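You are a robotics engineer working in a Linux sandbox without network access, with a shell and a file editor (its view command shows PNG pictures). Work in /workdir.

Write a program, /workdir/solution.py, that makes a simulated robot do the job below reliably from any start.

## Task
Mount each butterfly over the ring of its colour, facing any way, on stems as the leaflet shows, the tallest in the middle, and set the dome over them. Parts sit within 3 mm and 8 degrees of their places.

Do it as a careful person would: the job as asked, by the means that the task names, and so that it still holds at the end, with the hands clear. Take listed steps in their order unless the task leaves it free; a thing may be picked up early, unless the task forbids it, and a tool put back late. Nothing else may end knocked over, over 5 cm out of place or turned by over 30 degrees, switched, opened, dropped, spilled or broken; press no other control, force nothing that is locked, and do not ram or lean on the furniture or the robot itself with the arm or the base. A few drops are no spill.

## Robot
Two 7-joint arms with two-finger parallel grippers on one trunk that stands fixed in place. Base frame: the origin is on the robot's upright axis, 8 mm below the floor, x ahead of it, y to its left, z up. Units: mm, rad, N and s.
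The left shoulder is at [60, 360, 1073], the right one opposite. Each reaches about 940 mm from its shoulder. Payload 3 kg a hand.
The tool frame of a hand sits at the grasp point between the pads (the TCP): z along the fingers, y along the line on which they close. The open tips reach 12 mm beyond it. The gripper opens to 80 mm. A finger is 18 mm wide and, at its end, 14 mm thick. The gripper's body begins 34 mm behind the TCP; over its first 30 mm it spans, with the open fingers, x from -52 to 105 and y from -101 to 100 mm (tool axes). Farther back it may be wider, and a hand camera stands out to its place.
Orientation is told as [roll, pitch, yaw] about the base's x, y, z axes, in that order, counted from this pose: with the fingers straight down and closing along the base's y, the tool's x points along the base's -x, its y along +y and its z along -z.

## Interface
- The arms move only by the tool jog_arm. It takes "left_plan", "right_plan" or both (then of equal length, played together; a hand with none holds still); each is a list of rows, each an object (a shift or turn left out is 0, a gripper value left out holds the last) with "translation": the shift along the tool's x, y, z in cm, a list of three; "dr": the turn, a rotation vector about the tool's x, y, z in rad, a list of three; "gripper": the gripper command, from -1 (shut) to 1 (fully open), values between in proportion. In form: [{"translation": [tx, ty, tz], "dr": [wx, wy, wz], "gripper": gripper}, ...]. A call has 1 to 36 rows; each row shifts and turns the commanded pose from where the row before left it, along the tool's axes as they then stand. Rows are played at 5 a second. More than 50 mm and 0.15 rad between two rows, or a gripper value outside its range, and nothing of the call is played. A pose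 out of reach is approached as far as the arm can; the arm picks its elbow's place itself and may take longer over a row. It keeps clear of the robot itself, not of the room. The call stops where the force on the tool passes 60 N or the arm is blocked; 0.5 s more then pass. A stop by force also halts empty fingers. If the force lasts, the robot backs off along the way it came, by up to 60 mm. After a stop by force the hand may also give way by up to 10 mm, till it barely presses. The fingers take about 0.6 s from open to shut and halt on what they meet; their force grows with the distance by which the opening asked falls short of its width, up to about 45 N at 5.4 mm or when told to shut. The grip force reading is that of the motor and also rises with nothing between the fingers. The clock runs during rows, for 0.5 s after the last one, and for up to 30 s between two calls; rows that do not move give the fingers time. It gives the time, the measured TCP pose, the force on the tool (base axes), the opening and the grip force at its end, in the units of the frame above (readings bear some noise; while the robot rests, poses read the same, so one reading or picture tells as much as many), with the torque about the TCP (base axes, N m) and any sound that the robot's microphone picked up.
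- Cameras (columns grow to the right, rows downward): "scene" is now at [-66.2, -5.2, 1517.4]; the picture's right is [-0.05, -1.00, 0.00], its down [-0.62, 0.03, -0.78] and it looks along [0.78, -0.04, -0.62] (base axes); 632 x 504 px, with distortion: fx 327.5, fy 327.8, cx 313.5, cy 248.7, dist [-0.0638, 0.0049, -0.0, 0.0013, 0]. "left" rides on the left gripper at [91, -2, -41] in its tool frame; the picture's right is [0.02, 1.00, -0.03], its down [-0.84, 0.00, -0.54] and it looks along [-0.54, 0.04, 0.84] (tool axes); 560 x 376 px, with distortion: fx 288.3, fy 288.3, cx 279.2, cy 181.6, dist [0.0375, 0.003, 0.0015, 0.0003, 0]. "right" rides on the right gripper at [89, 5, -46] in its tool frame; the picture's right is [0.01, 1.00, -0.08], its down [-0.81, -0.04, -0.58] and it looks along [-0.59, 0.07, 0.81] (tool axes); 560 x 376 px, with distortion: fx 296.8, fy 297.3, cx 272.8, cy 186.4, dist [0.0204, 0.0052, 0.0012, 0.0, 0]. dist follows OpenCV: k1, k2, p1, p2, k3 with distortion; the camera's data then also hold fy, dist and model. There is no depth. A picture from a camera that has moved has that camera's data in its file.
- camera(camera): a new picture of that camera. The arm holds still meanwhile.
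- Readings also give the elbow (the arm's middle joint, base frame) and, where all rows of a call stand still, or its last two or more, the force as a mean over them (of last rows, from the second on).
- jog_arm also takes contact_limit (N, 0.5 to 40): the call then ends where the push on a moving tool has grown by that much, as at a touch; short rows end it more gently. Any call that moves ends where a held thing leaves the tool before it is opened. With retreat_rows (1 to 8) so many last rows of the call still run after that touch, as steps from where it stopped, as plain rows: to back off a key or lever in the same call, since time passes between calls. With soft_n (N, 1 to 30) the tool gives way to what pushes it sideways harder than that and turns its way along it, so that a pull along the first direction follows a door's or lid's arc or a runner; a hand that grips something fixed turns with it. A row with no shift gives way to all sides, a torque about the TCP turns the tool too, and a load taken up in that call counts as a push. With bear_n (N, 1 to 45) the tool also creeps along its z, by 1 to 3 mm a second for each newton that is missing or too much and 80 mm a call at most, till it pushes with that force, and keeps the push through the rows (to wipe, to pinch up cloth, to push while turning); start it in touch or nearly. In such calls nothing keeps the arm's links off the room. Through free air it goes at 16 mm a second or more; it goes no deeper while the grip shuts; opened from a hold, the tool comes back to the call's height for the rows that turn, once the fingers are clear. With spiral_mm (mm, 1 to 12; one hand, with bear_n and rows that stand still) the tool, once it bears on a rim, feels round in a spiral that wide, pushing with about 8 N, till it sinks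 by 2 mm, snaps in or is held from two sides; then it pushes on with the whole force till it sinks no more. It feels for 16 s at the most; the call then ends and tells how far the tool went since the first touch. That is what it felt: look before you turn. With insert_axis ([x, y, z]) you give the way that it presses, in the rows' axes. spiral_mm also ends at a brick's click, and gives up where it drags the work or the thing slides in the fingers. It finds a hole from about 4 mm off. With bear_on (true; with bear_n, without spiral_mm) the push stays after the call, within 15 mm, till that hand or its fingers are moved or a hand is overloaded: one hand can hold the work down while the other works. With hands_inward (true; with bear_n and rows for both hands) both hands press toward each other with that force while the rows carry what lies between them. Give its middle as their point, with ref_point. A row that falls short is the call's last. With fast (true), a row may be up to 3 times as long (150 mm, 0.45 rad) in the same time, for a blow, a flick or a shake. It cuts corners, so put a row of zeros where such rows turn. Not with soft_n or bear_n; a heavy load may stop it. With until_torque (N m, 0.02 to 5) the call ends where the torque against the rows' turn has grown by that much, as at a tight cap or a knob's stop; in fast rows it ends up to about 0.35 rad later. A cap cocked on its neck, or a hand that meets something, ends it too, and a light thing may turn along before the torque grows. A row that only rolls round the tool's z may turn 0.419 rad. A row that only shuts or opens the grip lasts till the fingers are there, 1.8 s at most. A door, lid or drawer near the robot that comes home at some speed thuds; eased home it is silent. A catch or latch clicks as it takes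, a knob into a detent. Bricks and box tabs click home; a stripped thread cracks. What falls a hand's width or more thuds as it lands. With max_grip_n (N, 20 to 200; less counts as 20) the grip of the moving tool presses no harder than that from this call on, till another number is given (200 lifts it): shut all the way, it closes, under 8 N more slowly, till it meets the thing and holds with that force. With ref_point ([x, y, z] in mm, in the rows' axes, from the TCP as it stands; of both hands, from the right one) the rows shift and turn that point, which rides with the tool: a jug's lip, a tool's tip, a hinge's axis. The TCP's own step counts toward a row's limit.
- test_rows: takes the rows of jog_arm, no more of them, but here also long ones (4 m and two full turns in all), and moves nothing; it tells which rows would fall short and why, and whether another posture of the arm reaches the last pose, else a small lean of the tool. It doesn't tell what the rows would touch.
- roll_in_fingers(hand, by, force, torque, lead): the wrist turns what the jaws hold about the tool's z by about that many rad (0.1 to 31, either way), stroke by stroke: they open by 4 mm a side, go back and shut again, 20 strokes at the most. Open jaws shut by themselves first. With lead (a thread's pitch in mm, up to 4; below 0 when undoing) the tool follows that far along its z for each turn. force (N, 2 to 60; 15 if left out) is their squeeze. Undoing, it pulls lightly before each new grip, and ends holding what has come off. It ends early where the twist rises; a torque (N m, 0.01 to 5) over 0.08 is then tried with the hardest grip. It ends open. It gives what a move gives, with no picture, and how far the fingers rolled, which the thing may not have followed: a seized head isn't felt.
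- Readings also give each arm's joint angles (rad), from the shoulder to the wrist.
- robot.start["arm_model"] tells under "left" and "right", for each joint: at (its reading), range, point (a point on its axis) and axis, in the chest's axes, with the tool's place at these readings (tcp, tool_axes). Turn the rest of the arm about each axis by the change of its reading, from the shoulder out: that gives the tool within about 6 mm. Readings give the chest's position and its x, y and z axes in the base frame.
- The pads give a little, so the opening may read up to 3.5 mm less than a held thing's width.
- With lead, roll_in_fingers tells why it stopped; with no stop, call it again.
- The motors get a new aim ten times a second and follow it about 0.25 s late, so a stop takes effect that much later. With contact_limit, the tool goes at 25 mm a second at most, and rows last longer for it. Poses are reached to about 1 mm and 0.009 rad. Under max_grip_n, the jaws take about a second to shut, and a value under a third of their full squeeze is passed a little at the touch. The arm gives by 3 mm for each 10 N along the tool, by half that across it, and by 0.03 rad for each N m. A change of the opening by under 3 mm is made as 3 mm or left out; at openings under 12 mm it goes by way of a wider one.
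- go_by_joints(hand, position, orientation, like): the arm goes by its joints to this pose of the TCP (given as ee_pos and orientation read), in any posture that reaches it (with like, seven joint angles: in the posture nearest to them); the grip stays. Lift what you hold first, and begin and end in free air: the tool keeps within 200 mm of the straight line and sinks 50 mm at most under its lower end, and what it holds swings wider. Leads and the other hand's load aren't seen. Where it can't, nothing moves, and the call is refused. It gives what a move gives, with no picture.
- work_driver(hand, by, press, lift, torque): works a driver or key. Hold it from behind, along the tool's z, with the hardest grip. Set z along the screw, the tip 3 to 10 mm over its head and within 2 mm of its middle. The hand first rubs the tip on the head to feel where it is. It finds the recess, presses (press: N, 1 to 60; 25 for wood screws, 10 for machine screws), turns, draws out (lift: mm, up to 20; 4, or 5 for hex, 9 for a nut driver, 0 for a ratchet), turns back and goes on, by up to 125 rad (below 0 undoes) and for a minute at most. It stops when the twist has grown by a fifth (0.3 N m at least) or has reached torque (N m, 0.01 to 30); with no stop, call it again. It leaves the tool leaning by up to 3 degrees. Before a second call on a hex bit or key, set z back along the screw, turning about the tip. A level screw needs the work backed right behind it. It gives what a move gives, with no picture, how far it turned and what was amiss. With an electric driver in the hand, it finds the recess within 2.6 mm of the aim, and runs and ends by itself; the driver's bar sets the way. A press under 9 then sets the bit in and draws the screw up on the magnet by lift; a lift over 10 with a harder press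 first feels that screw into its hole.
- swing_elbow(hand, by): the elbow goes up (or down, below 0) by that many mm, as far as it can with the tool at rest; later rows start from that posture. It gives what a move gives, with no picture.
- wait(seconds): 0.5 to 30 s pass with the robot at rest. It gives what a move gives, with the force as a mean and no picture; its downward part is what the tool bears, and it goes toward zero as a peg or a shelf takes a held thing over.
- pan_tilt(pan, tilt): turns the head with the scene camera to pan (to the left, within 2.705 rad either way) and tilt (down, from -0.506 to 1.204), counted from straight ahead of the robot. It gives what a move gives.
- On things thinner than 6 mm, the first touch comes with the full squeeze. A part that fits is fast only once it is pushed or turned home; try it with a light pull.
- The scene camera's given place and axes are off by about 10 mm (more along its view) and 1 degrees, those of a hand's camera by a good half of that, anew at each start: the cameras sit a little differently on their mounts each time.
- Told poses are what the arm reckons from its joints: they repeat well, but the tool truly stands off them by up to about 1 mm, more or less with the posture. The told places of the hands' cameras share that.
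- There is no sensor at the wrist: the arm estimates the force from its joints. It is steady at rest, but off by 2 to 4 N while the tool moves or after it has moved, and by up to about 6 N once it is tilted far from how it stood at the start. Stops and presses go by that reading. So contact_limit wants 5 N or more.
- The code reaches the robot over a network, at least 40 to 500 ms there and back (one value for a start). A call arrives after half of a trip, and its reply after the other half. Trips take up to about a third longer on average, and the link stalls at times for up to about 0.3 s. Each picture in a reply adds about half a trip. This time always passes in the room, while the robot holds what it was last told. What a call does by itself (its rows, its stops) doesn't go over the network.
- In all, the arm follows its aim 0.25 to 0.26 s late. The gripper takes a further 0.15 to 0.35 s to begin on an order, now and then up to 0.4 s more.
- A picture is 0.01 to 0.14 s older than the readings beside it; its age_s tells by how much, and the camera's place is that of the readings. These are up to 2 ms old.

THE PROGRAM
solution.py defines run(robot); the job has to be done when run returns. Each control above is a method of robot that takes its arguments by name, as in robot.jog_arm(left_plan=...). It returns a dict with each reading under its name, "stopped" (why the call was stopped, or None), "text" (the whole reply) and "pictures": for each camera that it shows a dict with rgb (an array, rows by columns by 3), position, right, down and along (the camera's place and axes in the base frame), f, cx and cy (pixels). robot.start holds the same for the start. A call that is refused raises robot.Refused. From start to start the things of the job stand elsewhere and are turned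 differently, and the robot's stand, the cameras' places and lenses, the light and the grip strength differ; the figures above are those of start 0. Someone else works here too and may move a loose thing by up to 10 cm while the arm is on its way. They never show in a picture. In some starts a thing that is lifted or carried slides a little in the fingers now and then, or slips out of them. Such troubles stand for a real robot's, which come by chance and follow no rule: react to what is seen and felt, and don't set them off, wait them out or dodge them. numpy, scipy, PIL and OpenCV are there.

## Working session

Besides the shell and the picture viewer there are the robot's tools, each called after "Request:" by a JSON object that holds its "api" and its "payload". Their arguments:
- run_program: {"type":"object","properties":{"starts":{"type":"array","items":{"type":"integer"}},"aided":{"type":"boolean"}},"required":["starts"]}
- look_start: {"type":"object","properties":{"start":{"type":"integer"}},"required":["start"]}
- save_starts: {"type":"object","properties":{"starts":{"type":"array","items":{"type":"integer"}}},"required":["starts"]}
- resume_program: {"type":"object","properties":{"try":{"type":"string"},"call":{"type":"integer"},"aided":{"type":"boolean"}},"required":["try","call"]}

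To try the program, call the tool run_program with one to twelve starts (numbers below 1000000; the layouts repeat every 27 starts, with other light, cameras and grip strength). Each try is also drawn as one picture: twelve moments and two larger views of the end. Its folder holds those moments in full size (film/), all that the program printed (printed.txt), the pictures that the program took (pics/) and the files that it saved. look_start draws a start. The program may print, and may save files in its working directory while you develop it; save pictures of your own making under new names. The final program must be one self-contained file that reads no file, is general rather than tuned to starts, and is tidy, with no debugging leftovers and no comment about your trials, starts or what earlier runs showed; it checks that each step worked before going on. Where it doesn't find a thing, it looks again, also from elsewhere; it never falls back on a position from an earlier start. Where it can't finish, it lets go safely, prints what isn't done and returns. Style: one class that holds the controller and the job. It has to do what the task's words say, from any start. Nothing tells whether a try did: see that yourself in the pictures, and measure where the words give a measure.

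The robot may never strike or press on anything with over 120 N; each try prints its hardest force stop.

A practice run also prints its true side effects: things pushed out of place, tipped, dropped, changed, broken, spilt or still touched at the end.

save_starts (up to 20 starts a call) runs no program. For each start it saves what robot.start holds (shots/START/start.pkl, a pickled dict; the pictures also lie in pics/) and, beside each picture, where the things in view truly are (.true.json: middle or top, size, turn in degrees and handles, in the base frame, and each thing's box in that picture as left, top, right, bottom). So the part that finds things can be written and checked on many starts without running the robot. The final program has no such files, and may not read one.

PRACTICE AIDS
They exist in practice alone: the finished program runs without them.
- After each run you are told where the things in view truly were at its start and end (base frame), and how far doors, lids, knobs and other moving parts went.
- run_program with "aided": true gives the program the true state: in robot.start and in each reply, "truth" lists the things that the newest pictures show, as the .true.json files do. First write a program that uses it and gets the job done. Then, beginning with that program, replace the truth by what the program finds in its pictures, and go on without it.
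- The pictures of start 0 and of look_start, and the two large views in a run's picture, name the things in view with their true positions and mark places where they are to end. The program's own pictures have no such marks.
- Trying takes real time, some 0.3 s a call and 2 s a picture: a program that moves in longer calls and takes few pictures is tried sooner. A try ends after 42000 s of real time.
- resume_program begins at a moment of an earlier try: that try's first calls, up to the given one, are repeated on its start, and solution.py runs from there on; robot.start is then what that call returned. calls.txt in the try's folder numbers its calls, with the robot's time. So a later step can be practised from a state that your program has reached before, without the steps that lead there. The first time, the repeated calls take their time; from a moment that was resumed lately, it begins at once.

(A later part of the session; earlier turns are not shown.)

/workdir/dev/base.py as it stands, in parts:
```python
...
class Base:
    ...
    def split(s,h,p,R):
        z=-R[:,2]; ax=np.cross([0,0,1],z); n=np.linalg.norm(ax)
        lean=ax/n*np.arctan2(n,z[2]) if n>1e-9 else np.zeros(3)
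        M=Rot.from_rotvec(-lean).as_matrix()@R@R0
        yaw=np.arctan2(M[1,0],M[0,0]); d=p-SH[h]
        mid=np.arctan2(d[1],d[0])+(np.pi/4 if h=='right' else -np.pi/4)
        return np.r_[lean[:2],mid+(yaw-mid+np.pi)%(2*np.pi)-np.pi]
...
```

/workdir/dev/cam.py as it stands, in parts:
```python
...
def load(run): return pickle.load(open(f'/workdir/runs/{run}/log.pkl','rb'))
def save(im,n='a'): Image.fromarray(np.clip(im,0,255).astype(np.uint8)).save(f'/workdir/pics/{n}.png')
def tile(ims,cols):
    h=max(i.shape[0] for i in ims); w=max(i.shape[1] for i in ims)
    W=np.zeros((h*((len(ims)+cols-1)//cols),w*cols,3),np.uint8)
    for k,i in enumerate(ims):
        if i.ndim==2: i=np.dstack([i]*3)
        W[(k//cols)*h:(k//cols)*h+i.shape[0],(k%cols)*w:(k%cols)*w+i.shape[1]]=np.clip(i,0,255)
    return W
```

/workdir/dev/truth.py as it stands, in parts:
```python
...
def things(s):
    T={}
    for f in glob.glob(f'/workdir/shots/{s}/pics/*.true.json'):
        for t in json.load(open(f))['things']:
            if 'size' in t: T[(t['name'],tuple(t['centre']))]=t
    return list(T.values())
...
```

View /workdir/pics/a.png

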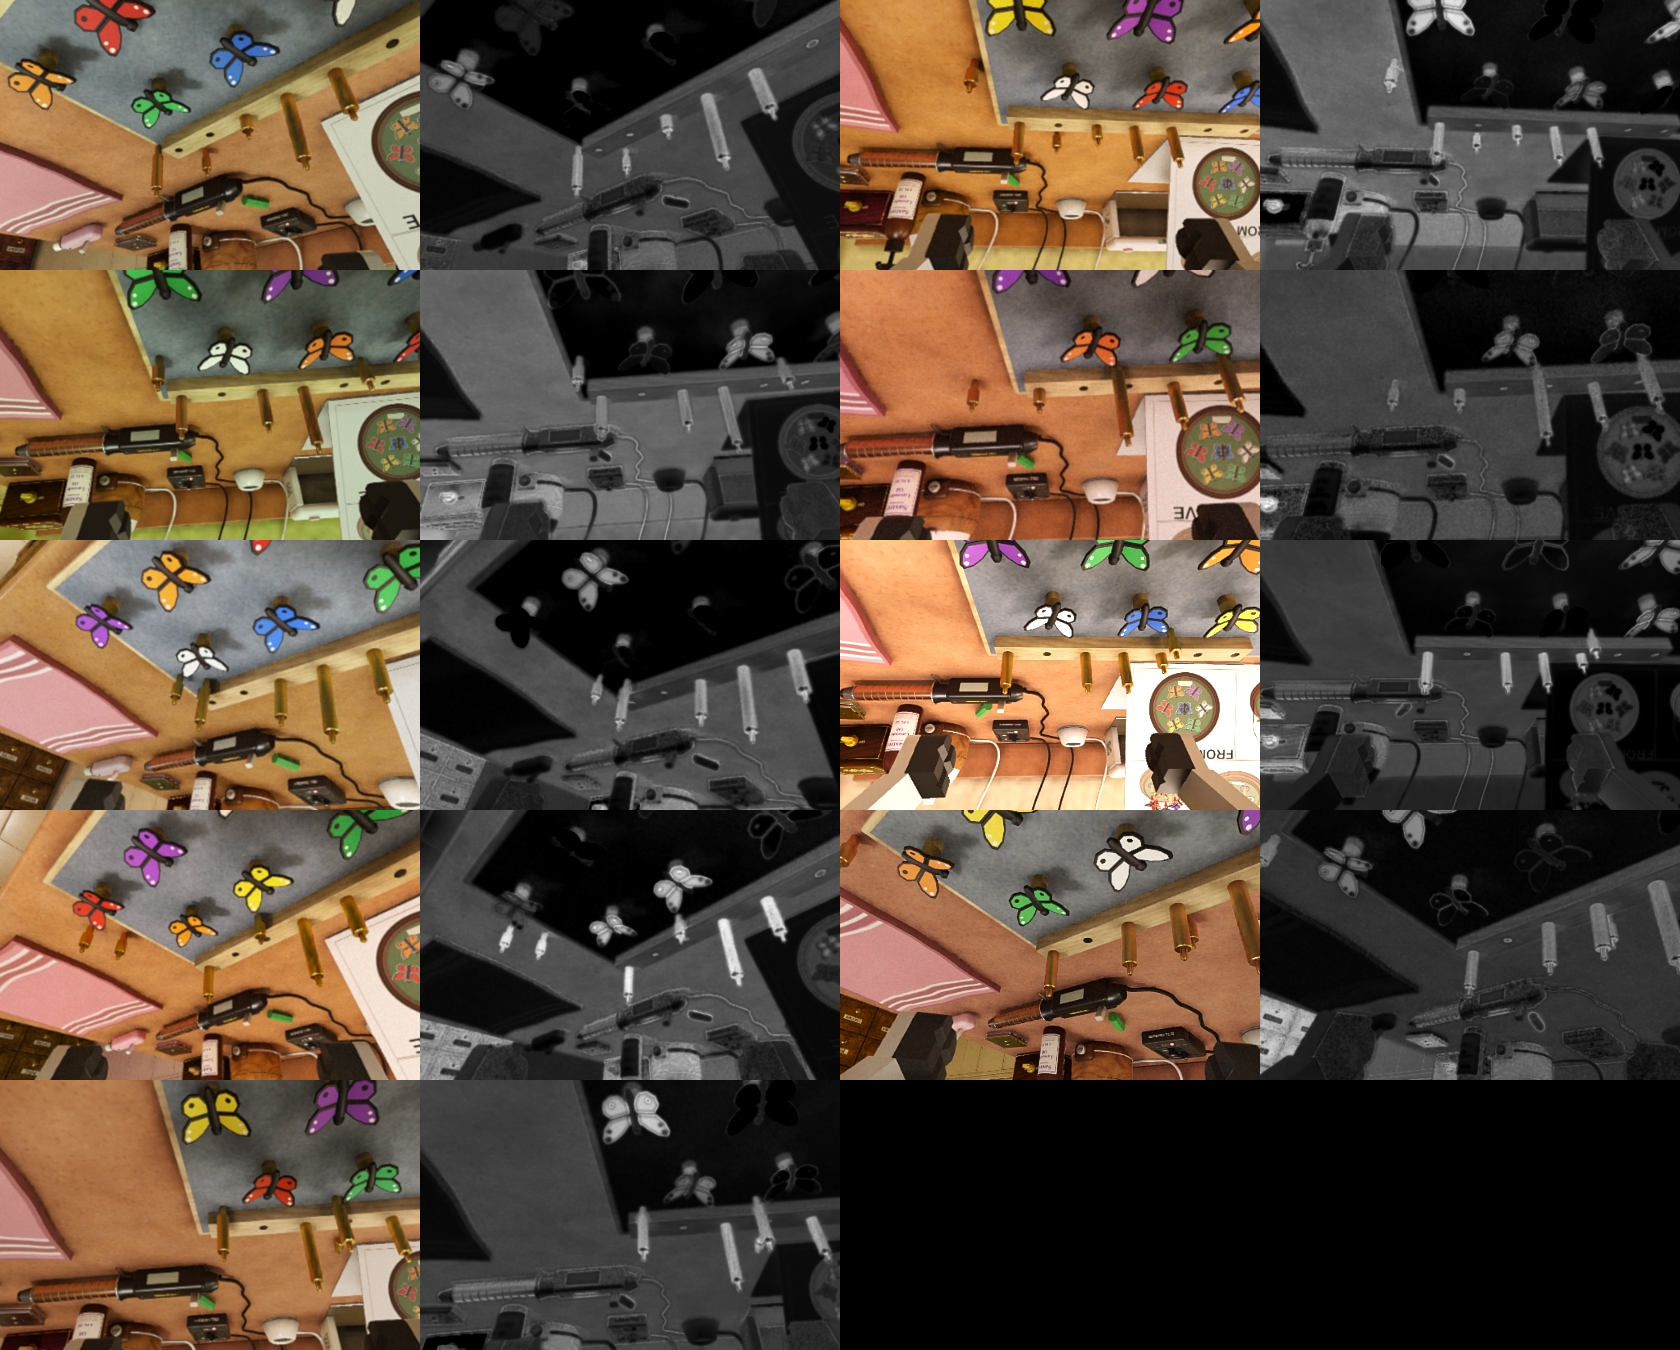

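```bash
cd /workdir/dev; python truth.py | cut -c1-200 | head -32; python - <<'E'
import pickle,json
d=pickle.load(open('/workdir/shots/3/start.pkl','rb'))
print(d.keys()); print({k:v for k,v in d['pictures']['left'].items() if k!='rgb'})
print(d['arm_model']['left'])
from truth import things
print(sorted({t['name'] for s in range(28) for t in things(s)}))
E
grep -h -A6 "test" ../runs/00[5-9]*/printed.txt | head -20 | cut -c1-400
```

```text
1 1.024 -10 dome [-21 307] t(-52,116,0) m(75,-393,2) s(125,-350,-12) m(77,-224,2) s(10,-432,-12) m(77,-266,2) s(76,-309,2)
3 1.022 -7 dome [-26 253] t(80,-266,2) m(81,-392,2) s(-123,111,-12) m(38,-165,0) s(31,-406,0) m(80,-309,2) s(56,-213,0)
4 1.01 0 dome [-28 254] t(76,-393,2) m(77,-266,2) s(-121,-269,-11) m(54,-224,0) s(114,-294,-11) m(76,-309,2) s(-119,-38,-11)
5 1.0 -12 dome [ 27 306] t(80,-223,2) m(63,-393,0) s(110,-223,0) m(81,-265,2) s(62,-449,-11) m(81,-308,2) s(120,-306,-11)
6 0.964 -4 dome [ 29 285] t(53,-216,0) m(51,-113,0) s(62,-398,0) m(63,-255,0) s(131,-332,-11) m(58,-288,0) s(115,-471,-11)
7 0.972 13 dome [ -7 291] t(56,-320,0) m(100,-131,0) s(91,-461,-11) m(77,-267,2) s(75,-393,2) m(49,-230,0) s(-123,12,-11)
9 1.034 -9 dome [ -6 279] t(60,-242,0) m(63,-412,0) s(-114,-208,-11) m(80,-265,2) s(123,-347,-11) m(39,-112,0) s(55,-307,0)
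10 1.03 13 dome [ 57 315] t(51,-131,0) m(82,-392,2) s(-115,-232,-12) m(81,-265,2) s(60,-211,0) m(81,-308,2) s(55,-251,0)
11 1.036 -6 dome [ 57 304] t(9,-120,0) m(79,-393,2) s(79,-224,2) m(79,-265,2) s(-108,-152,0) m(79,-308,2) s(52,-221,0)
12 0.964 15 dome [ 10 293] t(76,-393,2) m(58,-271,0) s(-130,-301,-11) m(34,-147,0) s(131,-286,-11) m(77,-309,2) s(57,-213,0)
13 1.036 -3 dome [-26 240] t(79,-223,2) m(80,-391,2) s(99,-175,0) m(80,-307,2) s(-117,-290,-12) m(80,-265,2) s(48,-192,0)
14 1.0 -14 dome [ -3 293] t(78,-265,2) m(55,-402,0) s(58,-109,0) m(78,-223,2) s(72,-445,-11) m(78,-307,2) s(125,-313,-11)
15 1.04 3 dome [-28 270] t(55,-262,0) m(58,-390,0) s(80,-444,-15) m(80,-223,2) s(-105,-275,0) m(80,-308,2) s(-8,-420,0)
16 1.012 -8 dome [ 21 226] t(77,-267,2) m(49,-391,0) s(29,-150,0) m(57,-243,0) s(16,-390,0) m(77,-309,2) s(-117,-76,-11)
17 1.012 -14 dome [ 48 308] t(79,-308,2) m(79,-267,2) s(-121,7,-11) m(-17,-150,0) s(78,-224,2) m(16,-417,0) s(53,-387,0)
19 0.994 -11 dome [-30 301] t(77,-267,2) m(76,-393,2) s(-3,-120,0) m(78,-225,2) s(107,-147,0) m(77,-309,2) s(-120,-73,-11)
20 0.994 1 dome [  2 292] t(78,-266,2) m(78,-393,2) s(55,-302,0) m(-50,132,0) s(-15,-444,-11) m(78,-224,2) s(-48,-459,-11)
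21 0.99 0 dome [  4 259] t(87,-412,0) m(80,-223,2) s(-124,-355,-12) m(80,-266,2) s(109,-180,0) m(80,-308,2) s(116,-310,-12)
22 1.036 -14 dome [-54 295] t(80,-223,2) m(82,-392,2) s(-8,-140,0) m(81,-264,2) s(-105,-444,-12) m(81,-307,2) s(127,-272,-12)
23 0.964 -10 dome [ 50 316] t(79,-307,2) m(59,-390,0) s(-99,119,0) m(79,-223,2) s(164,-251,-13) m(57,-279,0) s(-123,-185,-11)
24 1.006 -9 dome [ 11 287] t(79,-223,2) m(60,-385,0) s(53,-300,0) m(79,-265,2) s(116,-453,-12) m(-102,-184,0) s(58,-160,0)
26 0.994 10 dome [-17 269] t(55,-399,0) m(80,-224,2) s(-101,-262,0) m(80,-266,2) s(100,-439,-12) m(60,-303,0) s(-116,-357,-12)
27 0.984 -11 dome [-48 329] t(79,-265,1) m(73,-419,0) s(-122,-140,-12) m(79,-223,1) s(131,-396,-12) m(-4,-145,0) s(78,-308,1)
tall brass stem [11.51 11.51 83.46] [0.31 0.31 0.36]
enamel butterfly [45.62 32.59 23.44] [0.28 0.31 0.3 ]
medium brass stem [11.51 11.51 60.42] [0.31 0.31 0.28]
short brass stem [11.51 11.51 37.39] [0.3  0.3  0.27]
display dome [169.12 169.12 143.95] [0.22 0.22 0.24]
butterfly plinth [188.03 188.03  23.06] [0.25 0.25 0.24]
flyfoot-mat [7.74] [0.36]
[[ -68.63    5.09  -68.81    5.14  -68.97    4.91  -69.04]
 [-384.85 -345.61 -306.27 -266.65 -227.45 -188.26 -148.8 ]] [[2.06 1.96 1.78 1.47 1.26 1.03 0.81]
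dict_keys(['stopped', 'text', 'clock', 'left_ee_pos', 'left_orientation', 'left_wrist_force', 'left_moment', 'left_width', 'left_finger_force', 'left_joint angles', 'left_elbow', 'right_ee_pos', 'right_orientation', 'right_wrist_force', 'right_moment', 'right_width', 'right_finger_force', 'right_joint angles', 'right_elbow', 'chest position', 'chest axes', 'head pan, tilt', 'pictures', 'arm_model'])
{'position': array([ 448.5,  108.2, 1150.3]), 'right': array([0.0514, 0.9971, 0.0559]), 'down': array([ 0.7932, -0.0748,  0.6044]), 'along': array([ 0.6069,  0.0133, -0.7947]), 'f': 277.8, 'cx': 293.0, 'cy': 193.1, 'fy': 277.6, 'dist': array([ 0.0335, -0.0156,  0.0012,  0.0018,  0.    ]), 'model': 'radial', 'age_s': 0.036}
{'at': [0.3831, -0.04067, 0.1117, 2.02511, 0.00524, 1.1582, 0.49288], 'range': [[-2.86234, 2.86234], [-1.72788, 1.72788], [-2.86234, 2.86234], [0.10472, 3.03687], [-2.86234, 2.86234], [-0.57596, 3.12414], [-3.64774, 2.07694]], 'point': [[60.0, 360.0, 0.0], [60.0, 360.0, 0.0], [48.1, 364.8, 315.7], [120.6, 325.7, 319.1], [459.5, 143.3, 240.1], [459.5, 143.3, 240.1], [536.9, 101.8, 133.0]], 'axis': [[0.0, 0.0, -1.0], [0.3737, 0.9275, 0.0], [0.0377, -0.0152, -0.9992], [0.4747, 0.8802, 0.0045], [-0.8067, 0.433, 0.4023], [0.4728, 0.8812, -0.0002], [0.0013, -0.0005, 1.0]], 'slides': [False, False, False, False, False, False, False], 'tcp': [536.7, 101.8, 33.0], 'tool_axes': [[-1.0, -0.0005, 0.0013], [-0.0005, 1.0, 0.0005], [-0.0013, 0.0005, -1.0]]}
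['butterfly plinth', 'display dome', 'enamel butterfly', 'medium brass stem', 'short brass stem', 'tall brass stem']
```

```bash
mkdir -p /workdir/src; cd /workdir/src; cat > a_head.py <<'E'
"""Assemble the butterfly display: stems into the plinth, butterflies onto them, the dome on top.

Lengths are in mm and angles in rad. Poses are 4 x 4 matrices in the base frame. The kit's
measures are nominal; its true scale and every place are measured in the pictures.
"""
from itertools import product
from types import SimpleNamespace

import cv2
import numpy as np
from numpy.linalg import inv, norm
from scipy.ndimage import maximum_filter
from scipy.optimize import linear_sum_assignment
from scipy.spatial.transform import Rotation

UP = np.array([0.0, 0.0, 1.0])
HANDS = ("left", "right")

# The leaflet's plan, and the hue (degrees) of each colour but white.
STEM_OF_RING = {"blue": "tall", "green": "medium", "red": "medium", "purple": "medium",
                "white": "short", "yellow": "short", "orange": "short"}
HUES = {"red": 5, "orange": 32, "yellow": 54, "green": 125, "blue": 222, "purple": 295}

# The kit. The plinth's origin is the middle of its felt, with x away from the label; a stem's
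# is the shoulder that it sits on; a butterfly's is its foot, with y along its body; the dome's
# is the middle of its rim. Turned shapes are lists of (radius, bottom, top).
PLINTH_RADIUS, PLINTH_HEIGHT, FELT_RADIUS, RING_RADIUS, DOME_STEP = 94, 23, 76.5, 12.3, 8
RINGS = np.array([(0, 0, 0)] + [(50 * np.cos(a), 50 * np.sin(a), 0)
                                for a in np.radians(np.arange(30, 360, 60))])
TRAY_THICKNESS = 11.5
STEM_LENGTHS = {"short": 16, "medium": 39, "tall": 62}
STEM_RADIUS, TENON, PIN = 5.75, 12, 9.5
TURNED = {kind: [(3.9, -TENON, 0), (STEM_RADIUS, 0, length), (2.5, length, length + PIN - 1)]
          for kind, length in STEM_LENGTHS.items()}
TURNED["dome"] = [(11.75, 126, 140), (9, 140, 144)]
WINGS = [[(3.4, 1.7), (13.8, 0.7), (17.9, 5.2), (20.3, 11.5), (19.3, 14.8), (14.6, 14.5),
          (8.2, 10.7), (3.5, 6.2)],
         [(2.9, -7), (5.6, -12.7), (10.2, -14.8), (14.5, -11.8), (15.7, -6.7), (13.1, -2.6),
          (2.9, -1.7)]]
WING_ROOT, WING_SLOPE = 15.7, 0.38
DOME_RADIUS = 84

# Kinds of edge: the picture's layer, and weights for samples inside, on and outside the edge,
# scaled so that a plain edge answers with 1 or more.
BRASS_EDGE, PAINT_EDGE, BRASS_LINE = range(3)
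EDGE_LAYER = np.array([0, 1, 0])
EDGE_TAPS = np.array([(12, 0, -12), (3, 0, -3), (-10, 20, -10)])


def frame(position=(0, 0, 0), turn=(0, 0, 0)):
    """The pose with this position and rotation vector."""
    pose = np.eye(4)
    pose[:3, :3] = Rotation.from_rotvec(turn).as_matrix()
    pose[:3, 3] = position
    return pose


def transform(pose, points):
    return np.asarray(points, float) @ pose[:3, :3].T + pose[:3, 3]


def unit(vectors):
    return vectors / np.maximum(norm(vectors, axis=-1, keepdims=True), 1e-9)


def lattice(xs, ys, zs):
    """All points with these coordinates, as an array indexed by x, y and z."""
    return np.stack(np.meshgrid(xs, ys, zs, indexing="ij"), -1).astype(float)


def around(reach, step):
    return step * np.arange(-round(reach / step), round(reach / step) + 1)


def project(view, points):
    """The pixels at which a view shows these points."""
    local = (points - view.pose[:3, 3]) @ view.pose[:3, :3]
    depth = np.maximum(local[..., 2], 1.0)
    x, y = local[..., 0] / depth, local[..., 1] / depth
    k1, k2, p1, p2, k3 = view.dist
    r2 = np.minimum(x * x + y * y, 2.5)
    gain = 1 + r2 * (k1 + r2 * (k2 + r2 * k3)) + np.clip(2 * (p1 * y + p2 * x), -0.1, 0.1)
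    return np.stack([x * gain + p2 * r2, y * gain + p1 * r2], -1) * view.focal + view.centre


def sample(image, pixels):
    """The image's values at these pixels; NaN outside of it."""
    flat = pixels.reshape(len(pixels), -1, 2).astype(np.float32)
    values = cv2.remap(image, flat, None, cv2.INTER_LINEAR, borderValue=(np.nan,) * 4)
    return values.reshape(pixels.shape[:-1] + image.shape[2:])


def edge_answer(view, pixels, normals, kinds, gap):
    """How strongly edges of the given kinds and normals show at the pixels (tries x edges x 2)."""
    answer = 0
    for side, weight in zip((-gap, 0, gap), EDGE_TAPS[kinds].T):
        if weight.any():
            layers = sample(view.layers, pixels + side * normals)
            answer = answer + weight * np.where(EDGE_LAYER[kinds], layers[..., 1], layers[..., 0])
    return answer


def edges(points, along, outward, kind):
    """Rows of an outline: a point, the edge's direction, the way out of the shape, the kind."""
    return np.column_stack([*np.broadcast_arrays(points, along, outward),
                            np.full(len(points), kind)])


def compass(count, first=0.0):
    angles = first + np.arange(count) * 2 * np.pi / count
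    return np.column_stack([np.cos(angles), np.sin(angles), np.zeros(count)])


def circle_edges(middle, radius, count, kind):
    outward = compass(count)
    return edges(middle + radius * outward, np.cross(UP, outward), outward, kind)


def turned_edges(sections, eye):
    """The silhouette of a turned brass shape, as seen from the eye."""
    rows = []
    for radius, bottom, top in sections:
        heights = np.linspace(bottom + 1, top - 1, int((top - bottom) / 2))[:, None]
        half = np.arccos(radius / max(np.hypot(*eye[:2]), radius))
        for angle in np.arctan2(eye[1], eye[0]) + np.array([-half, half]):
            outward = compass(1, angle)
            rows.append(edges(radius * outward + heights * UP, UP, outward, BRASS_EDGE))
        rows += [circle_edges(z * UP, radius, int(4 * radius), BRASS_EDGE) for z in (bottom, top)]
    rows = np.vstack(rows)
    beside = rows[:, :3] + 0.3 * rows[:, 6:9]
    slant = (beside - eye)[:, :2] / ((beside - eye)[:, 2:] + 1e-9)
    nearest = beside[:, 2] - (beside[:, :2] * slant).sum(1) / (slant ** 2).sum(1)
    free = np.ones(len(rows), bool)
    for radius, bottom, top in sections:
        rise = np.clip(nearest, bottom, top) - beside[:, 2]
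        free &= norm(beside[:, :2] + slant * rise[:, None], axis=1) > radius
    return rows[free]


def wing_edges():
    """The borders of a butterfly's four coloured fields."""
    rows = []
    for wing, side in product(WINGS, (1, -1)):
        corners = np.array([(side * x, y, WING_ROOT + WING_SLOPE * x) for x, y in wing])
        for start, end in zip(corners, corners[1:]):
            count = round(norm(end - start) / 2)
            points = start + (np.arange(count)[:, None] + 0.5) / count * (end - start)
            along = unit(end - start)
            outward = side * np.cross(along, (-side * WING_SLOPE, 0, 1))
            rows.append(edges(points, along, outward, PAINT_EDGE))
    return np.vstack(rows)


PAINTED = {"butterfly": wing_edges(),
           "plinth": np.vstack([circle_edges(ring, RING_RADIUS, 28, PAINT_EDGE) for ring in RINGS]
                               + [circle_edges(0, FELT_RADIUS, 90, PAINT_EDGE)]),
           "dome": circle_edges(1.5 * UP, DOME_RADIUS, 90, BRASS_LINE)}


def plinth_colours(rgb):
    """Layers in which green felt, dark wood and bright rings differ under any light."""
    red, green, blue = np.moveaxis(rgb, -1, 0)
    total = red + green + blue + 60
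    return np.stack([np.clip(4 * (2 * green - red - blue) / total, -0.6, 1),
                     np.clip(4 * (green - red) / total, -0.6, 0.3),
                     0.8 * np.log(rgb.max(-1) + 30)], -1)


def match_plinth(view, xs, ys, zs):
    """The score and pose of the best match of a drawn plinth over a grid of places."""
    step = xs[1] - xs[0]
    patch = lattice(around(90, step), around(90, step), [0])[:, :, 0]
    radius, half = norm(patch, axis=-1), len(patch) // 2
    disc = (radius < 90).astype(np.float32)
    drawings = {}
    for yaw in np.radians(np.arange(-30, 30, 5)):
        ring = norm(patch[:, :, None] - transform(frame(turn=yaw * UP), RINGS), axis=-1).min(-1)
        rgb = np.full(patch.shape, (75, 40, 30), np.float32)
        rgb[radius < FELT_RADIUS] = (100, 135, 70)
        rgb[ring < RING_RADIUS] = (205, 190, 180)
        rgb[ring < 5] = (40, 30, 20)
        layers = plinth_colours(cv2.GaussianBlur(rgb, (0, 0), 0.7))
        layers = (layers - layers[disc > 0].mean(0)) * disc[..., None]
        drawings[yaw] = layers / norm(layers)
    best = (0, None)
    for z in zs:
        grid = lattice(xs, ys, [z])[:, :, 0]
        seen = plinth_colours(np.nan_to_num(sample(view.rgb, project(view, grid)), nan=90))
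        variance = (cv2.filter2D((seen ** 2).sum(-1), -1, disc)
                    - (cv2.filter2D(seen, -1, disc) ** 2).sum(-1) / disc.sum())
        spread = np.sqrt(np.maximum(variance, 0) + 0.05 * disc.sum())[half:-half, half:-half]
        for yaw, drawing in drawings.items():
            _, score, _, (column, row) = cv2.minMaxLoc(
                cv2.matchTemplate(seen, drawing, cv2.TM_CCORR) / spread)
            if score > best[0]:
                best = (score, frame(grid[row + half, column + half], yaw * UP))
    return best

E
cat > c_see.py <<'E'
    # ---- Seeing -------------------------------------------------------------------------------

    def photograph(self, camera):
        """Take a picture, with its layers of brassiness and lightness; fingers are blanked."""
        picture = self.robot.camera(camera=camera)["pictures"][camera]
        axes = np.column_stack([picture["right"], picture["down"], picture["along"]])
        view = SimpleNamespace(
            camera=camera, rgb=np.asarray(picture["rgb"], np.float32), shift=np.zeros(3),
            told=frame(picture["position"], Rotation.from_matrix(axes).as_rotvec()),
            focal=np.array([picture["f"], picture.get("fy", picture["f"])]),
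            centre=np.array([picture["cx"], picture["cy"]]), dist=picture.get("dist", [0] * 5))
        self.place_camera(view)
        smooth = cv2.GaussianBlur(view.rgb, (0, 0), 0.7)
        red, green, blue = np.moveaxis(smooth, -1, 0)
        view.layers = np.dstack([(np.minimum(red, green) - blue) / (green + blue + 20),
                                 np.log(smooth.max(-1) + 40)])
        if camera in HANDS:
            blank = np.zeros(red.shape, np.uint8)
            half = self.reading[camera + "_width"] / 2
            for side, (thick, back, front) in product((1, -1), ((15, -14, 13), (27, -34, -13))):
                corners = lattice((-11, 11), (side * (half - 1), side * (half + thick)),
                                  (back, front)).reshape(-1, 3)
                pixels = project(view, transform(self.tool(camera), corners))
                cv2.fillConvexPoly(blank, cv2.convexHull(pixels.astype(np.int32)), 1)
            view.layers[blank > 0] = np.nan
        return view

    def place_camera(self, view):
        view.pose = frame(view.shift) @ view.told @ frame(*self.mounts[view.camera].reshape(2, 3))

    def balls(self, thing):
        """Spheres (x, y, z, radius) that fill a thing where it is."""
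        balls = self.scale * BALLS[thing.kind]
        return np.column_stack([transform(thing.pose, balls[:, :3]), balls[:, 3]])

    def outline(self, thing, view):
        """The edges of a thing that a view should show, leaving out those that parts cover."""
        eye = view.pose[:3, 3]
        rows = [PAINTED[thing.kind]] if thing.kind in PAINTED else []
        if thing.kind in TURNED:
            sections = [s for s in TURNED[thing.kind] if s[1] >= 0 or not thing.seated]
            rows.append(turned_edges(sections, transform(inv(thing.pose), eye) / self.scale))
        rows = np.vstack(rows)
        points, kinds = transform(thing.pose, self.scale * rows[:, :3]), rows[:, 9].astype(int)
        pixels = project(view, points)
        shown = np.isfinite(sample(view.layers, pixels)[:, 0])
        rays, ranges = unit(points - eye), norm(points - eye, axis=1)
        for other in self.parts:
            if other is not thing and other.kind != "dome":
                balls = self.balls(other)
                depth = rays @ (balls[:, :3] - eye).T
                crossed = ((balls[:, :3] - eye) ** 2).sum(1) - depth ** 2 < (balls[:, 3] + 1) ** 2
                alike = (kinds == BRASS_EDGE)[:, None]
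                shown &= ~(crossed & (alike | (depth < ranges[:, None]))).any(1)
        slopes = (project(view, points[:, None] + 0.1 * np.eye(3)) - pixels[:, None]) / 0.1
        along, outward = (np.einsum("ni,nij->nj", rows[:, k:k + 3] @ thing.pose[:3, :3].T, slopes)
                          for k in (3, 6))
        normals = unit(along[:, ::-1] * (1, -1))
        normals *= np.sign((normals * outward).sum(1))[:, None]
        return SimpleNamespace(points=points[shown], kinds=kinds[shown], pixels=pixels[shown],
                               normals=normals[shown], count=shown.sum(), total=len(rows),
                               slopes=np.einsum("nij,nj->ni", slopes, normals)[shown])

    def likeness(self, things, views, shifts=np.zeros((1, 3)), gap=1.5):
        """For each shift, how well the things' outlines then show in the views (1 at best)."""
        score, count = np.zeros(len(shifts)), 15
        for thing, view in product(things, views):
            line = self.outline(thing, view)
            if line.count:
                pixels = project(view, line.points + shifts[:, None])
                answer = np.clip(edge_answer(view, pixels, line.normals, line.kinds, gap), -0.5, 1)
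                score += np.nansum(answer, axis=1)
                count += line.count
        return score / count

    def slide(self, thing, views, shifts, gap=2.0):
        """Move a thing by whichever shift suits the views best, and give that likeness."""
        shifts = shifts.reshape(-1, 3)
        scores = self.likeness([thing], views, shifts, gap)
        thing.pose = frame(shifts[scores.argmax()]) @ thing.pose
        return scores.max()

    def edge_offsets(self, thing, view, span):
        """A thing's outline, with how far outward (px) and how plainly each edge is seen."""
        line = self.outline(thing, view)
        line.offsets = line.weights = np.zeros(line.count)
        if line.count:
            steps = around(span + 0.5, 0.5)
            pixels = line.pixels + steps[:, None, None] * line.normals
            answer = np.nan_to_num(edge_answer(view, pixels, line.normals, line.kinds, 1.25))
            before, middle, after = answer[:-2], answer[1:-1], answer[2:]
            peaks = np.where((middle >= before) & (middle > after), np.maximum(middle, 0), 0)
            best = (np.sqrt(peaks) * np.exp(-0.5 * (steps[1:-1, None] / span) ** 2)).argmax(0)
            at = (best, np.arange(line.count))
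            bend = np.maximum(2 * middle[at] - before[at] - after[at], 1e-6)
            line.offsets = steps[best + 1] + np.clip((after[at] - before[at]) / bend, -1, 1) / 4
            line.weights = np.clip(1.5 * peaks[at] - 0.3, 0, 1)
        return line

    def fit(self, thing, views, freedom, pivot=None, spans=(4, 3, 2, 2)):
        """Fit a thing's pose to its edges, and give the share of them that then agree.

        freedom tells how far it may be off along and about the axes of the pivot.
        """
        pivot = thing.pose if pivot is None else pivot
        start, state = inv(pivot) @ thing.pose, np.zeros(7)
        for span in spans:
            lines = [self.edge_offsets(thing, view, span) for view in views]
            rows = np.vstack([np.column_stack([motion_rows(line, pivot), line.kinds != BRASS_LINE])
                              for line in lines])
            step, agreed = robust_step(rows, lines, state, np.append(freedom, 0.5))
            state[:6] += step[:6]
            thing.pose = pivot @ frame(state[:3], state[3:6]) @ start
        return agreed

    def calibrate(self, marks, views):
        """Fit the marks, the kit's scale and the cameras' seats on the hands to all views."""
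        sizes = [6] * (len(HANDS) + len(marks)) + [3] * len(views) + [1, len(HANDS)]
        slots = np.split(np.arange(sum(sizes)), np.cumsum(sizes)[:-1])
        mark_slots, view_slots = slots[2:2 + len(marks)], slots[2 + len(marks):-2]
        freedom = np.concatenate([(6, 6, 8, 0.015, 0.015, 0.015) * len(HANDS),
                                  (20, 20, 20, 0, 0, 0.3) * len(marks), [0.3] * 3 * len(views),
                                  [0.05], [0.5] * len(HANDS)])
        for span in (4, 3, 2):
            lines, blocks = [], []
            for (mark, mark_slot), (view, view_slot) in product(zip(marks, mark_slots),
                                                                zip(views, view_slots)):
                line, hand = self.edge_offsets(mark, view, span), HANDS.index(view.camera)
                block = np.zeros((line.count, len(freedom)))
                block[:, slots[hand]] = -motion_rows(line, view.pose)
                block[:, mark_slot] = motion_rows(line, mark.pose)
                block[:, view_slot] = -line.slopes
                block[:, slots[-2][0]] = (line.slopes * (line.points - mark.pose[:3, 3])).sum(1)
                block[:, slots[-1][hand]] = 1
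                lines.append(line)
                blocks.append(block)
            state = np.concatenate([*(self.mounts[hand] for hand in HANDS), [0] * 6 * len(marks),
                                    *(view.shift for view in views), [0] * (1 + len(HANDS))])
            step, agreed = robust_step(np.vstack(blocks), lines, state, freedom)
            self.scale *= 1 + step[slots[-2][0]]
            for hand, slot in zip(HANDS, slots):
                self.mounts[hand] += step[slot]
            for mark, slot in zip(marks, mark_slots):
                mark.pose = mark.pose @ frame(*step[slot].reshape(2, 3))
            for view, slot in zip(views, view_slots):
                view.shift += step[slot]
                self.place_camera(view)
        return agreed

    def align(self, view, marks):
        """Shift a view's camera till the known marks lie where it shows them."""
        shifts = lattice(around(16, 1.6), around(16, 1.6), around(9, 9)).reshape(-1, 3)
        shifts = shifts @ view.pose[:3, :3].T
        scores = self.likeness(marks, [view], shifts, 2.0)
        if scores.max() > 0.4:
            view.shift -= shifts[scores.argmax()]
            self.place_camera(view)
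        return scores.max()

E
cat > b_more.py <<'E'

def motion_rows(line, pivot):
    """How far each edge moves outward (px) with shifts along and turns about a pivot's axes."""
    slopes = line.slopes @ pivot[:3, :3]
    return np.column_stack([slopes, np.cross(transform(inv(pivot), line.points), slopes)])


def robust_step(rows, lines, state, freedom):
    """A least-squares step onto the measured edges that heeds no strays, and the agreeing share."""
    offsets = np.concatenate([line.offsets for line in lines])
    plain = np.concatenate([line.weights for line in lines])
    rows, pull = rows * freedom, state / np.maximum(freedom, 1e-9)
    misses = offsets
    for width in (3, 1.5, 1, 0.7, 0.7):
        weighted = rows.T * (4 * plain / (1 + (misses / width) ** 2) ** 2)
        step = np.linalg.solve(weighted @ rows + np.eye(len(pull)), weighted @ offsets - pull)
        misses = offsets - rows @ step
    return step * freedom, plain[abs(misses) < 1].sum() / (len(plain) + 5)


def stem_balls(kind):
    return np.array([(0, 0, z, radius) for radius, bottom, top in TURNED[kind]
                     for z in np.linspace(bottom + 2, top - 1, int((top - bottom) / 4) + 1)])


def butterfly_balls():
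    wings = [(side * x, y, WING_ROOT + WING_SLOPE * x - 1, 4) for side in (1, -1) for x, y in
             ((7, 3), (8, 9), (13, 12), (19, 13), (18, 7), (13, 3), (7, -4), (13, -5), (13, -11),
              (8, -12))]
    body = [(0, y, 17, 3.5) for y in around(13, 6.5)]
    return np.array(wings + body + [(0, 0, 5, 6.5), (0, 0, 10, 6.5)])


def dome_balls():
    hoops = [(81, z) for z in range(4, 80, 15)] + [(76, 90), (66, 101), (52, 108), (30, 113)]
    return np.array([(*(radius * way + z * UP), 5) for radius, z in hoops for way in compass(32)]
                    + [(0, 0, 132, 14)])


BALLS = {"butterfly": butterfly_balls(), "dome": dome_balls(),
         **{kind: stem_balls(kind) for kind in STEM_LENGTHS}}


class DisplayBuilder:
    """Finds the kit, plans each grasp, and builds the display step by step."""

    def __init__(self, robot):
        self.robot = robot
        self.reading = robot.start
        self.mounts = {camera: np.zeros(6) for camera in (*HANDS, "scene")}
        self.scale = 1.0
        self.parts = []

E
cat > /workdir/dev/off.py <<'E'
"offline helpers"
import glob,pickle,sys,time,types,numpy as np,cv2
src=''.join(open(f).read() for f in sorted(glob.glob('/workdir/src/*.py')))
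open('/workdir/dev/sol.py','w').write(src)
from sol import *
import sol
from cam import load,save,tile
from truth import things
np.set_printoptions(suppress=True,precision=2,linewidth=190)
class Fake:
    def __init__(s,L): s.L=L; s.start=dict(pickle.load(open('/workdir/shots/3/start.pkl','rb'))); s.start.update(L[0]['read'])
    def camera(s,camera): return {'pictures':{camera:s.d}}
def view(B,d):
    B.robot.d=d; B.reading=d['read']; v=B.photograph(d['cam']); v.tag=d.get('tag'); v.read=d['read']; return v
def draw(B,v,ths,sc=2,crop=None,layer=None):
    im=v.rgb if layer is None else np.dstack([np.nan_to_num(v.layers[...,0])*300]*3)
    im=cv2.resize(np.clip(im,0,255).astype(np.uint8),None,fx=sc,fy=sc,interpolation=cv2.INTER_CUBIC)
    P=[]
    for t in ths:
        l=B.outline(t,v)
        for p in l.pixels:
            q=tuple(np.round((p+.5)*sc-.5).astype(int).tolist()); P.append(q); cv2.circle(im,q,1 if sc>2 else 0,(0,255,255),-1)
    if crop and P:
        c=(np.min(P,0)+np.max(P,0))//2; im=cv2.getRectSubPix(im,(crop,crop),(float(c[0])+.5*(1-crop%2),float(c[1])+.5*(1-crop%2)))
    elif crop: im=im[:crop,:crop]*0
    return im
if not hasattr(DisplayBuilder,'tool'):
    def tool(s,h): return frame(s.reading[h+'_ee_pos'],Rotation.from_euler('xyz',s.reading[h+'_orientation']).as_rotvec())@np.diag([-1.,1,-1,1])
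    DisplayBuilder.tool=tool
E
cat > /workdir/dev/t5.py <<'E'
from off import *
for s in (0,1,3,7,8,11,15,20,22,23):
    t0=time.time()
    L=load(f'011_start{s}'); B=DisplayBuilder(Fake(L)); Vs=[view(B,d) for d in L]
    sc,P=match_plinth(Vs[0],np.arange(300,1200,3),np.arange(-800,800,3),range(700,1001,50))
    x,y,z=P[:3,3]
    sc2,P=match_plinth(Vs[1],x+around(220,2),y+around(200,2),z+around(75,15))
    pl=SimpleNamespace(kind='plinth',pose=P,seated=True)
    a=B.fit(pl,[Vs[1]],(20,20,20,0,0,.2)); used=[Vs[1]]; out=[]
    for v in Vs[5:7]+Vs[2:5]+Vs[7:]:
        B.place_camera(v); r=B.align(v,[pl]); 
        if r>.4: used.append(v); out.append((r,B.calibrate([pl],used)))
    T=[t for t in things(s) if 'plinth' in t['name']]
    print(s,round(sc,2),round(sc2,2),round(a,2),np.array(out).T.round(2).tolist(),round(time.time()-t0,1))
    print('   ',pl.pose[:3,3],round(B.scale,4),T and (T[0]['centre'][:2],T[0]['foot_top_z'][1],round(T[0]['size'][0]/188,3)),np.abs([v.shift for v in used]).max().round(2))
E
cd /workdir/dev; python t5.py
```

```text
0 0.63 0.71 0.74 [[0.81, 0.68, 0.75, 0.72, 0.57, 0.7, 0.53], [0.78, 0.76, 0.77, 0.76, 0.75, 0.75, 0.74]] 2.2
    [815.55  41.02 861.27] 0.9803 [] 0.2
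1 0.67 0.72 0.76 [[0.81, 0.68, 0.76, 0.67, 0.52, 0.64, 0.51], [0.81, 0.79, 0.8, 0.8, 0.77, 0.76, 0.73]] 2.2
    [817.32 149.59 853.57] 1.0212 ([817.0, 149.0], 855.0, 1.027) 0.3
3 0.67 0.72 0.74 [[0.75, 0.67, 0.76, 0.67, 0.58, 0.75, 0.5], [0.75, 0.74, 0.75, 0.74, 0.74, 0.75, 0.73]] 2.2
    [750.4   15.31 853.91] 1.0183 ([751.0, 15.0], 855.0, 1.021) 0.26
7 0.63 0.68 0.71 [[0.74, 0.67, 0.68, 0.71, 0.57, 0.62, 0.52], [0.75, 0.74, 0.73, 0.73, 0.72, 0.72, 0.7]] 2.2
    [665.08 429.53 845.99] 0.9684 ([665.0, 430.0], 847.0, 0.973) 0.16
8 0.61 0.67 0.5 [[0.68, 0.64, 0.7, 0.53, 0.52, 0.59, 0.69, 0.53], [0.58, 0.6, 0.61, 0.59, 0.59, 0.6, 0.62, 0.62]] 2.2
    [673.31 116.89 847.4 ] 1.0224 [] 0.19
11 0.62 0.74 0.67 [[0.76, 0.67, 0.68, 0.72, 0.62], [0.73, 0.73, 0.73, 0.73, 0.73]] 2.3
    [721.79 136.79 857.12] 1.0327 ([722.0, 137.0], 859.0, 1.037) 0.14
15 0.68 0.73 0.78 [[0.78, 0.71, 0.7, 0.75, 0.67, 0.7, 0.72], [0.82, 0.8, 0.81, 0.81, 0.8, 0.8, 0.8]] 2.4
    [664.54 183.11 849.6 ] 1.0338 ([665.0, 183.0], 848.0, 1.037) 0.26
20 0.69 0.75 0.66 [[0.7, 0.64, 0.62, 0.66, 0.55, 0.67, 0.55], [0.68, 0.68, 0.67, 0.66, 0.67, 0.67, 0.66]] 2.4
    [673.46 299.12 861.4 ] 0.9923 ([673.0, 299.0], 861.0, 0.995) 0.37
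22 0.69 0.72 0.79 [[0.7, 0.75, 0.72, 0.61, 0.63, 0.51], [0.78, 0.79, 0.8, 0.79, 0.78, 0.75]] 2.3
    [705.31  -5.67 861.74] 1.0305 ([706.0, -6.0], 864.0, 1.037) 0.53
23 0.65 0.72 0.74 [[0.82, 0.7, 0.75, 0.68, 0.57, 0.67, 0.7], [0.78, 0.77, 0.77, 0.76, 0.74, 0.74, 0.74]] 2.4
    [789.93  27.56 846.37] 0.9601 ([791.0, 27.0], 847.0, 0.963) 0.2
```

```bash
cd /workdir/dev; cat >> off.py <<'E'
def setup(s):
    L=load(f'011_start{s}'); B=DisplayBuilder(Fake(L)); Vs=[view(B,d) for d in L]
    sc,P=match_plinth(Vs[0],np.arange(300,1200,3),np.arange(-800,800,3),range(800,901,50))
    x,y,z=P[:3,3]
    sc2,P=match_plinth(Vs[1],x+around(220,2),y+around(200,2),z+around(75,15))
    pl=SimpleNamespace(kind='plinth',pose=P,seated=True); B.plinth=pl
    B.fit(pl,[Vs[1]],(20,20,20,0,0,.2)); used=[Vs[1]]
    for v in Vs[5:7]+Vs[2:5]+Vs[7:]:
        B.place_camera(v)
        if B.align(v,[pl])>.4: used.append(v); B.calibrate([pl],used)
    for v in Vs: B.place_camera(v)
    return B,Vs,used
E
cat > t6.py <<'E'
from off import *
ims=[]
for s in (0,1,3,7,8,11,15,20,22,23):
    B,Vs,used=setup(s); pl=B.plinth
    # linear model: per view 6dof free-ish + felt radius, felt z, ring radius, px bias
    A=[];b=[];W=[]
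    for k,v in enumerate(used):
        l=B.edge_offsets(pl,v,2); loc=transform(inv(pl.pose),l.points)/B.scale; felt=norm(loc,axis=1)>70
        c=RINGS[norm(loc[:,None]-RINGS,axis=2).argmin(1)]*(~felt)[:,None]
        rad=((unit(loc-c)@pl.pose[:3,:3].T)*l.slopes).sum(1)
        M=np.zeros((l.count,5+3*len(used))); M[:,0]=rad*felt; M[:,1]=l.slopes[:,2]*felt; M[:,2]=rad*~felt; M[:,3]=felt; M[:,4]=~felt; M[:,5+3*k:8+3*k]=l.slopes
        A.append(M);b.append(l.offsets);W.append(l.weights*(abs(l.offsets)<1.5))
    A=np.vstack(A);b=np.concatenate(b);W=np.concatenate(W)
    x=np.linalg.lstsq(A*W[:,None],b*W,rcond=None)[0]; print(s,x[:5],np.std((b-A@x)[W>.5]).round(2),W[A[:,3]>0].mean().round(2),W[A[:,4]>0].mean().round(2))
    if s in(8,15): ims+=[draw(B,Vs[6],[pl],3,800)]
save(tile(ims,2))
E
python t6.py
```

```text
0 [-0.38 -0.38 -0.01  0.07 -0.08] 0.32 0.3 0.96
1 [-0.58 -0.49 -0.02  0.21 -0.07] 0.31 0.3 0.94
3 [-0.6  -0.48  0.01  0.18 -0.04] 0.34 0.27 0.96
7 [-0.47 -0.59  0.    0.51  0.07] 0.3 0.16 0.97
8 [ 0.17 -0.2  -0.14  0.1   0.1 ] 0.37 0.13 0.85
11 [-0.57 -0.41  0.18  0.32 -0.25] 0.28 0.23 0.97
15 [-0.7  -0.41  0.09  0.15 -0.09] 0.26 0.42 0.99
20 [ 0.01 -0.06 -0.01  0.14  0.17] 0.33 0.04 0.95
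22 [-0.47 -0.58  0.17  0.1  -0.24] 0.29 0.3 0.97
23 [-0.68 -0.55  0.11  0.3  -0.1 ] 0.28 0.27 0.97
```

View /workdir/pics/a.png

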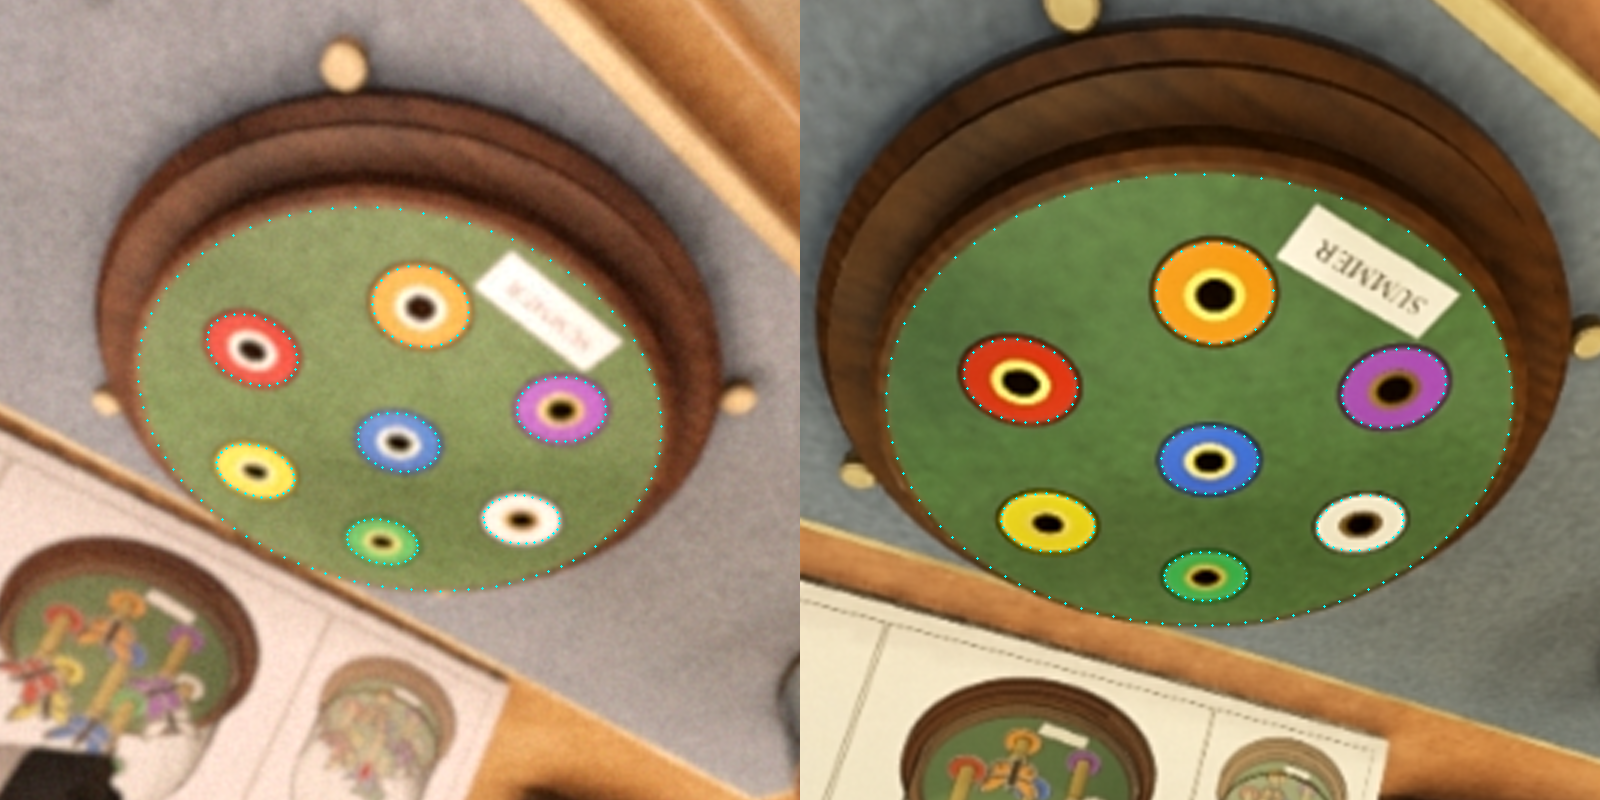

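```bash
cd /workdir/src; python - <<'E'
import re
def sub(f,a,b):
    s=open(f).read(); assert s.count(a)==1,(f,a,s.count(a)); open(f,'w').write(s.replace(a,b))
sub('a_head.py','94, 23, 76.5, 12.3, 8','94, 23, 75.75, 12.3, 8')
sub('a_head.py','(50 * np.cos(a), 50 * np.sin(a), 0)','(49.8 * np.cos(a), 49.8 * np.sin(a), 0)')
sub('a_head.py','''BRASS_EDGE, PAINT_EDGE, BRASS_LINE = range(3)
EDGE_LAYER = np.array([0, 1, 0])
EDGE_TAPS = np.array([(12, 0, -12), (3, 0, -3), (-10, 20, -10)])''','''BRASS_EDGE, PAINT_EDGE, FELT_EDGE, BRASS_LINE = range(4)
EDGE_LAYER = np.array([0, 1, 2, 0])
EDGE_TAPS = np.array([(12, 0, -12), (3, 0, -3), (8, 0, -8), (-10, 20, -10)])''')
sub('a_head.py','np.where(EDGE_LAYER[kinds], layers[..., 1], layers[..., 0])','layers[:, np.arange(len(kinds)), EDGE_LAYER[kinds]]')
sub('a_head.py','circle_edges(0, FELT_RADIUS, 90, PAINT_EDGE)','circle_edges(-0.45 * UP, FELT_RADIUS, 90, FELT_EDGE)')
sub('c_see.py','np.log(smooth.max(-1) + 40)])','np.log(smooth.max(-1) + 40), (green - red) / (green + red + 20)])')
E
cat > /workdir/dev/ed.py <<'E'
def sub(f,a,b):
    f='/workdir/src/'+f
    s=open(f).read(); assert s.count(a)==1,(f,a[:80],s.count(a)); open(f,'w').write(s.replace(a,b))
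E
cd ../dev; python t6.py; cat > t7.py <<'E'
from off import *
ims=[]
def cue(v,k):
    if k==0:
        L=np.nan_to_num(v.layers[...,0]); c=cv2.morphologyEx(cv2.blur(L,(3,3)),cv2.MORPH_TOPHAT,cv2.getStructuringElement(cv2.MORPH_ELLIPSE,(35,35)))*10
    else:
        L=np.nan_to_num(v.layers[...,1]); c=cv2.morphologyEx(L,cv2.MORPH_BLACKHAT,np.ones((9,9),np.uint8))*2
    return np.clip(c-.2,0,1)+0*v.layers[...,0]
for s in (7,15,8):
    B,Vs,used=setup(s); pl=B.plinth
    for k,z,sg in ((0,-15,1),(0,-1,1),(1,4,3.5),(0,108,2)):
        g=transform(pl.pose,B.scale*lattice(np.arange(-170,240,2.5),np.arange(-540,440,2.5),[z])[:,:,0])
        S=np.array([sample(cue(v,k),project(v,g)) for v in Vs[1:]])
        w=np.array([np.clip(450/norm(g-v.pose[:3,3],axis=-1),0,1)**4 for v in Vs[1:]])*np.isfinite(S)
        F=np.nansum(S*w,0)/(w.sum(0)+.3)
        ims.append(cv2.resize(cv2.GaussianBlur(F,(0,0),sg)[::-1,::-1]*255*(2 if k else 1),None,fx=2,fy=2))
save(tile(ims,2))
E
python t7.py
```

```text
0 [ 0.34 -0.32 -0.03  0.21 -0.11] 0.29 0.87 0.96
1 [ 0.37 -0.35 -0.06  0.24 -0.09] 0.31 0.87 0.94
3 [ 0.29 -0.35 -0.02  0.29 -0.05] 0.32 0.86 0.96
7 [ 0.44 -0.25 -0.03  0.12  0.04] 0.3 0.89 0.97
8 [ 0.69 -0.48 -0.17  0.22  0.07] 0.35 0.8 0.85
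11 [ 0.34 -0.28  0.14  0.28 -0.29] 0.29 0.87 0.94
15 [ 0.39 -0.28  0.05  0.18 -0.1 ] 0.25 0.95 0.99
20 [ 0.34 -0.45 -0.04  0.34  0.14] 0.34 0.87 0.95
22 [ 0.39 -0.19  0.13  0.09 -0.26] 0.28 0.86 0.97
23 [ 0.46 -0.33  0.08  0.17 -0.13] 0.29 0.89 0.97
```

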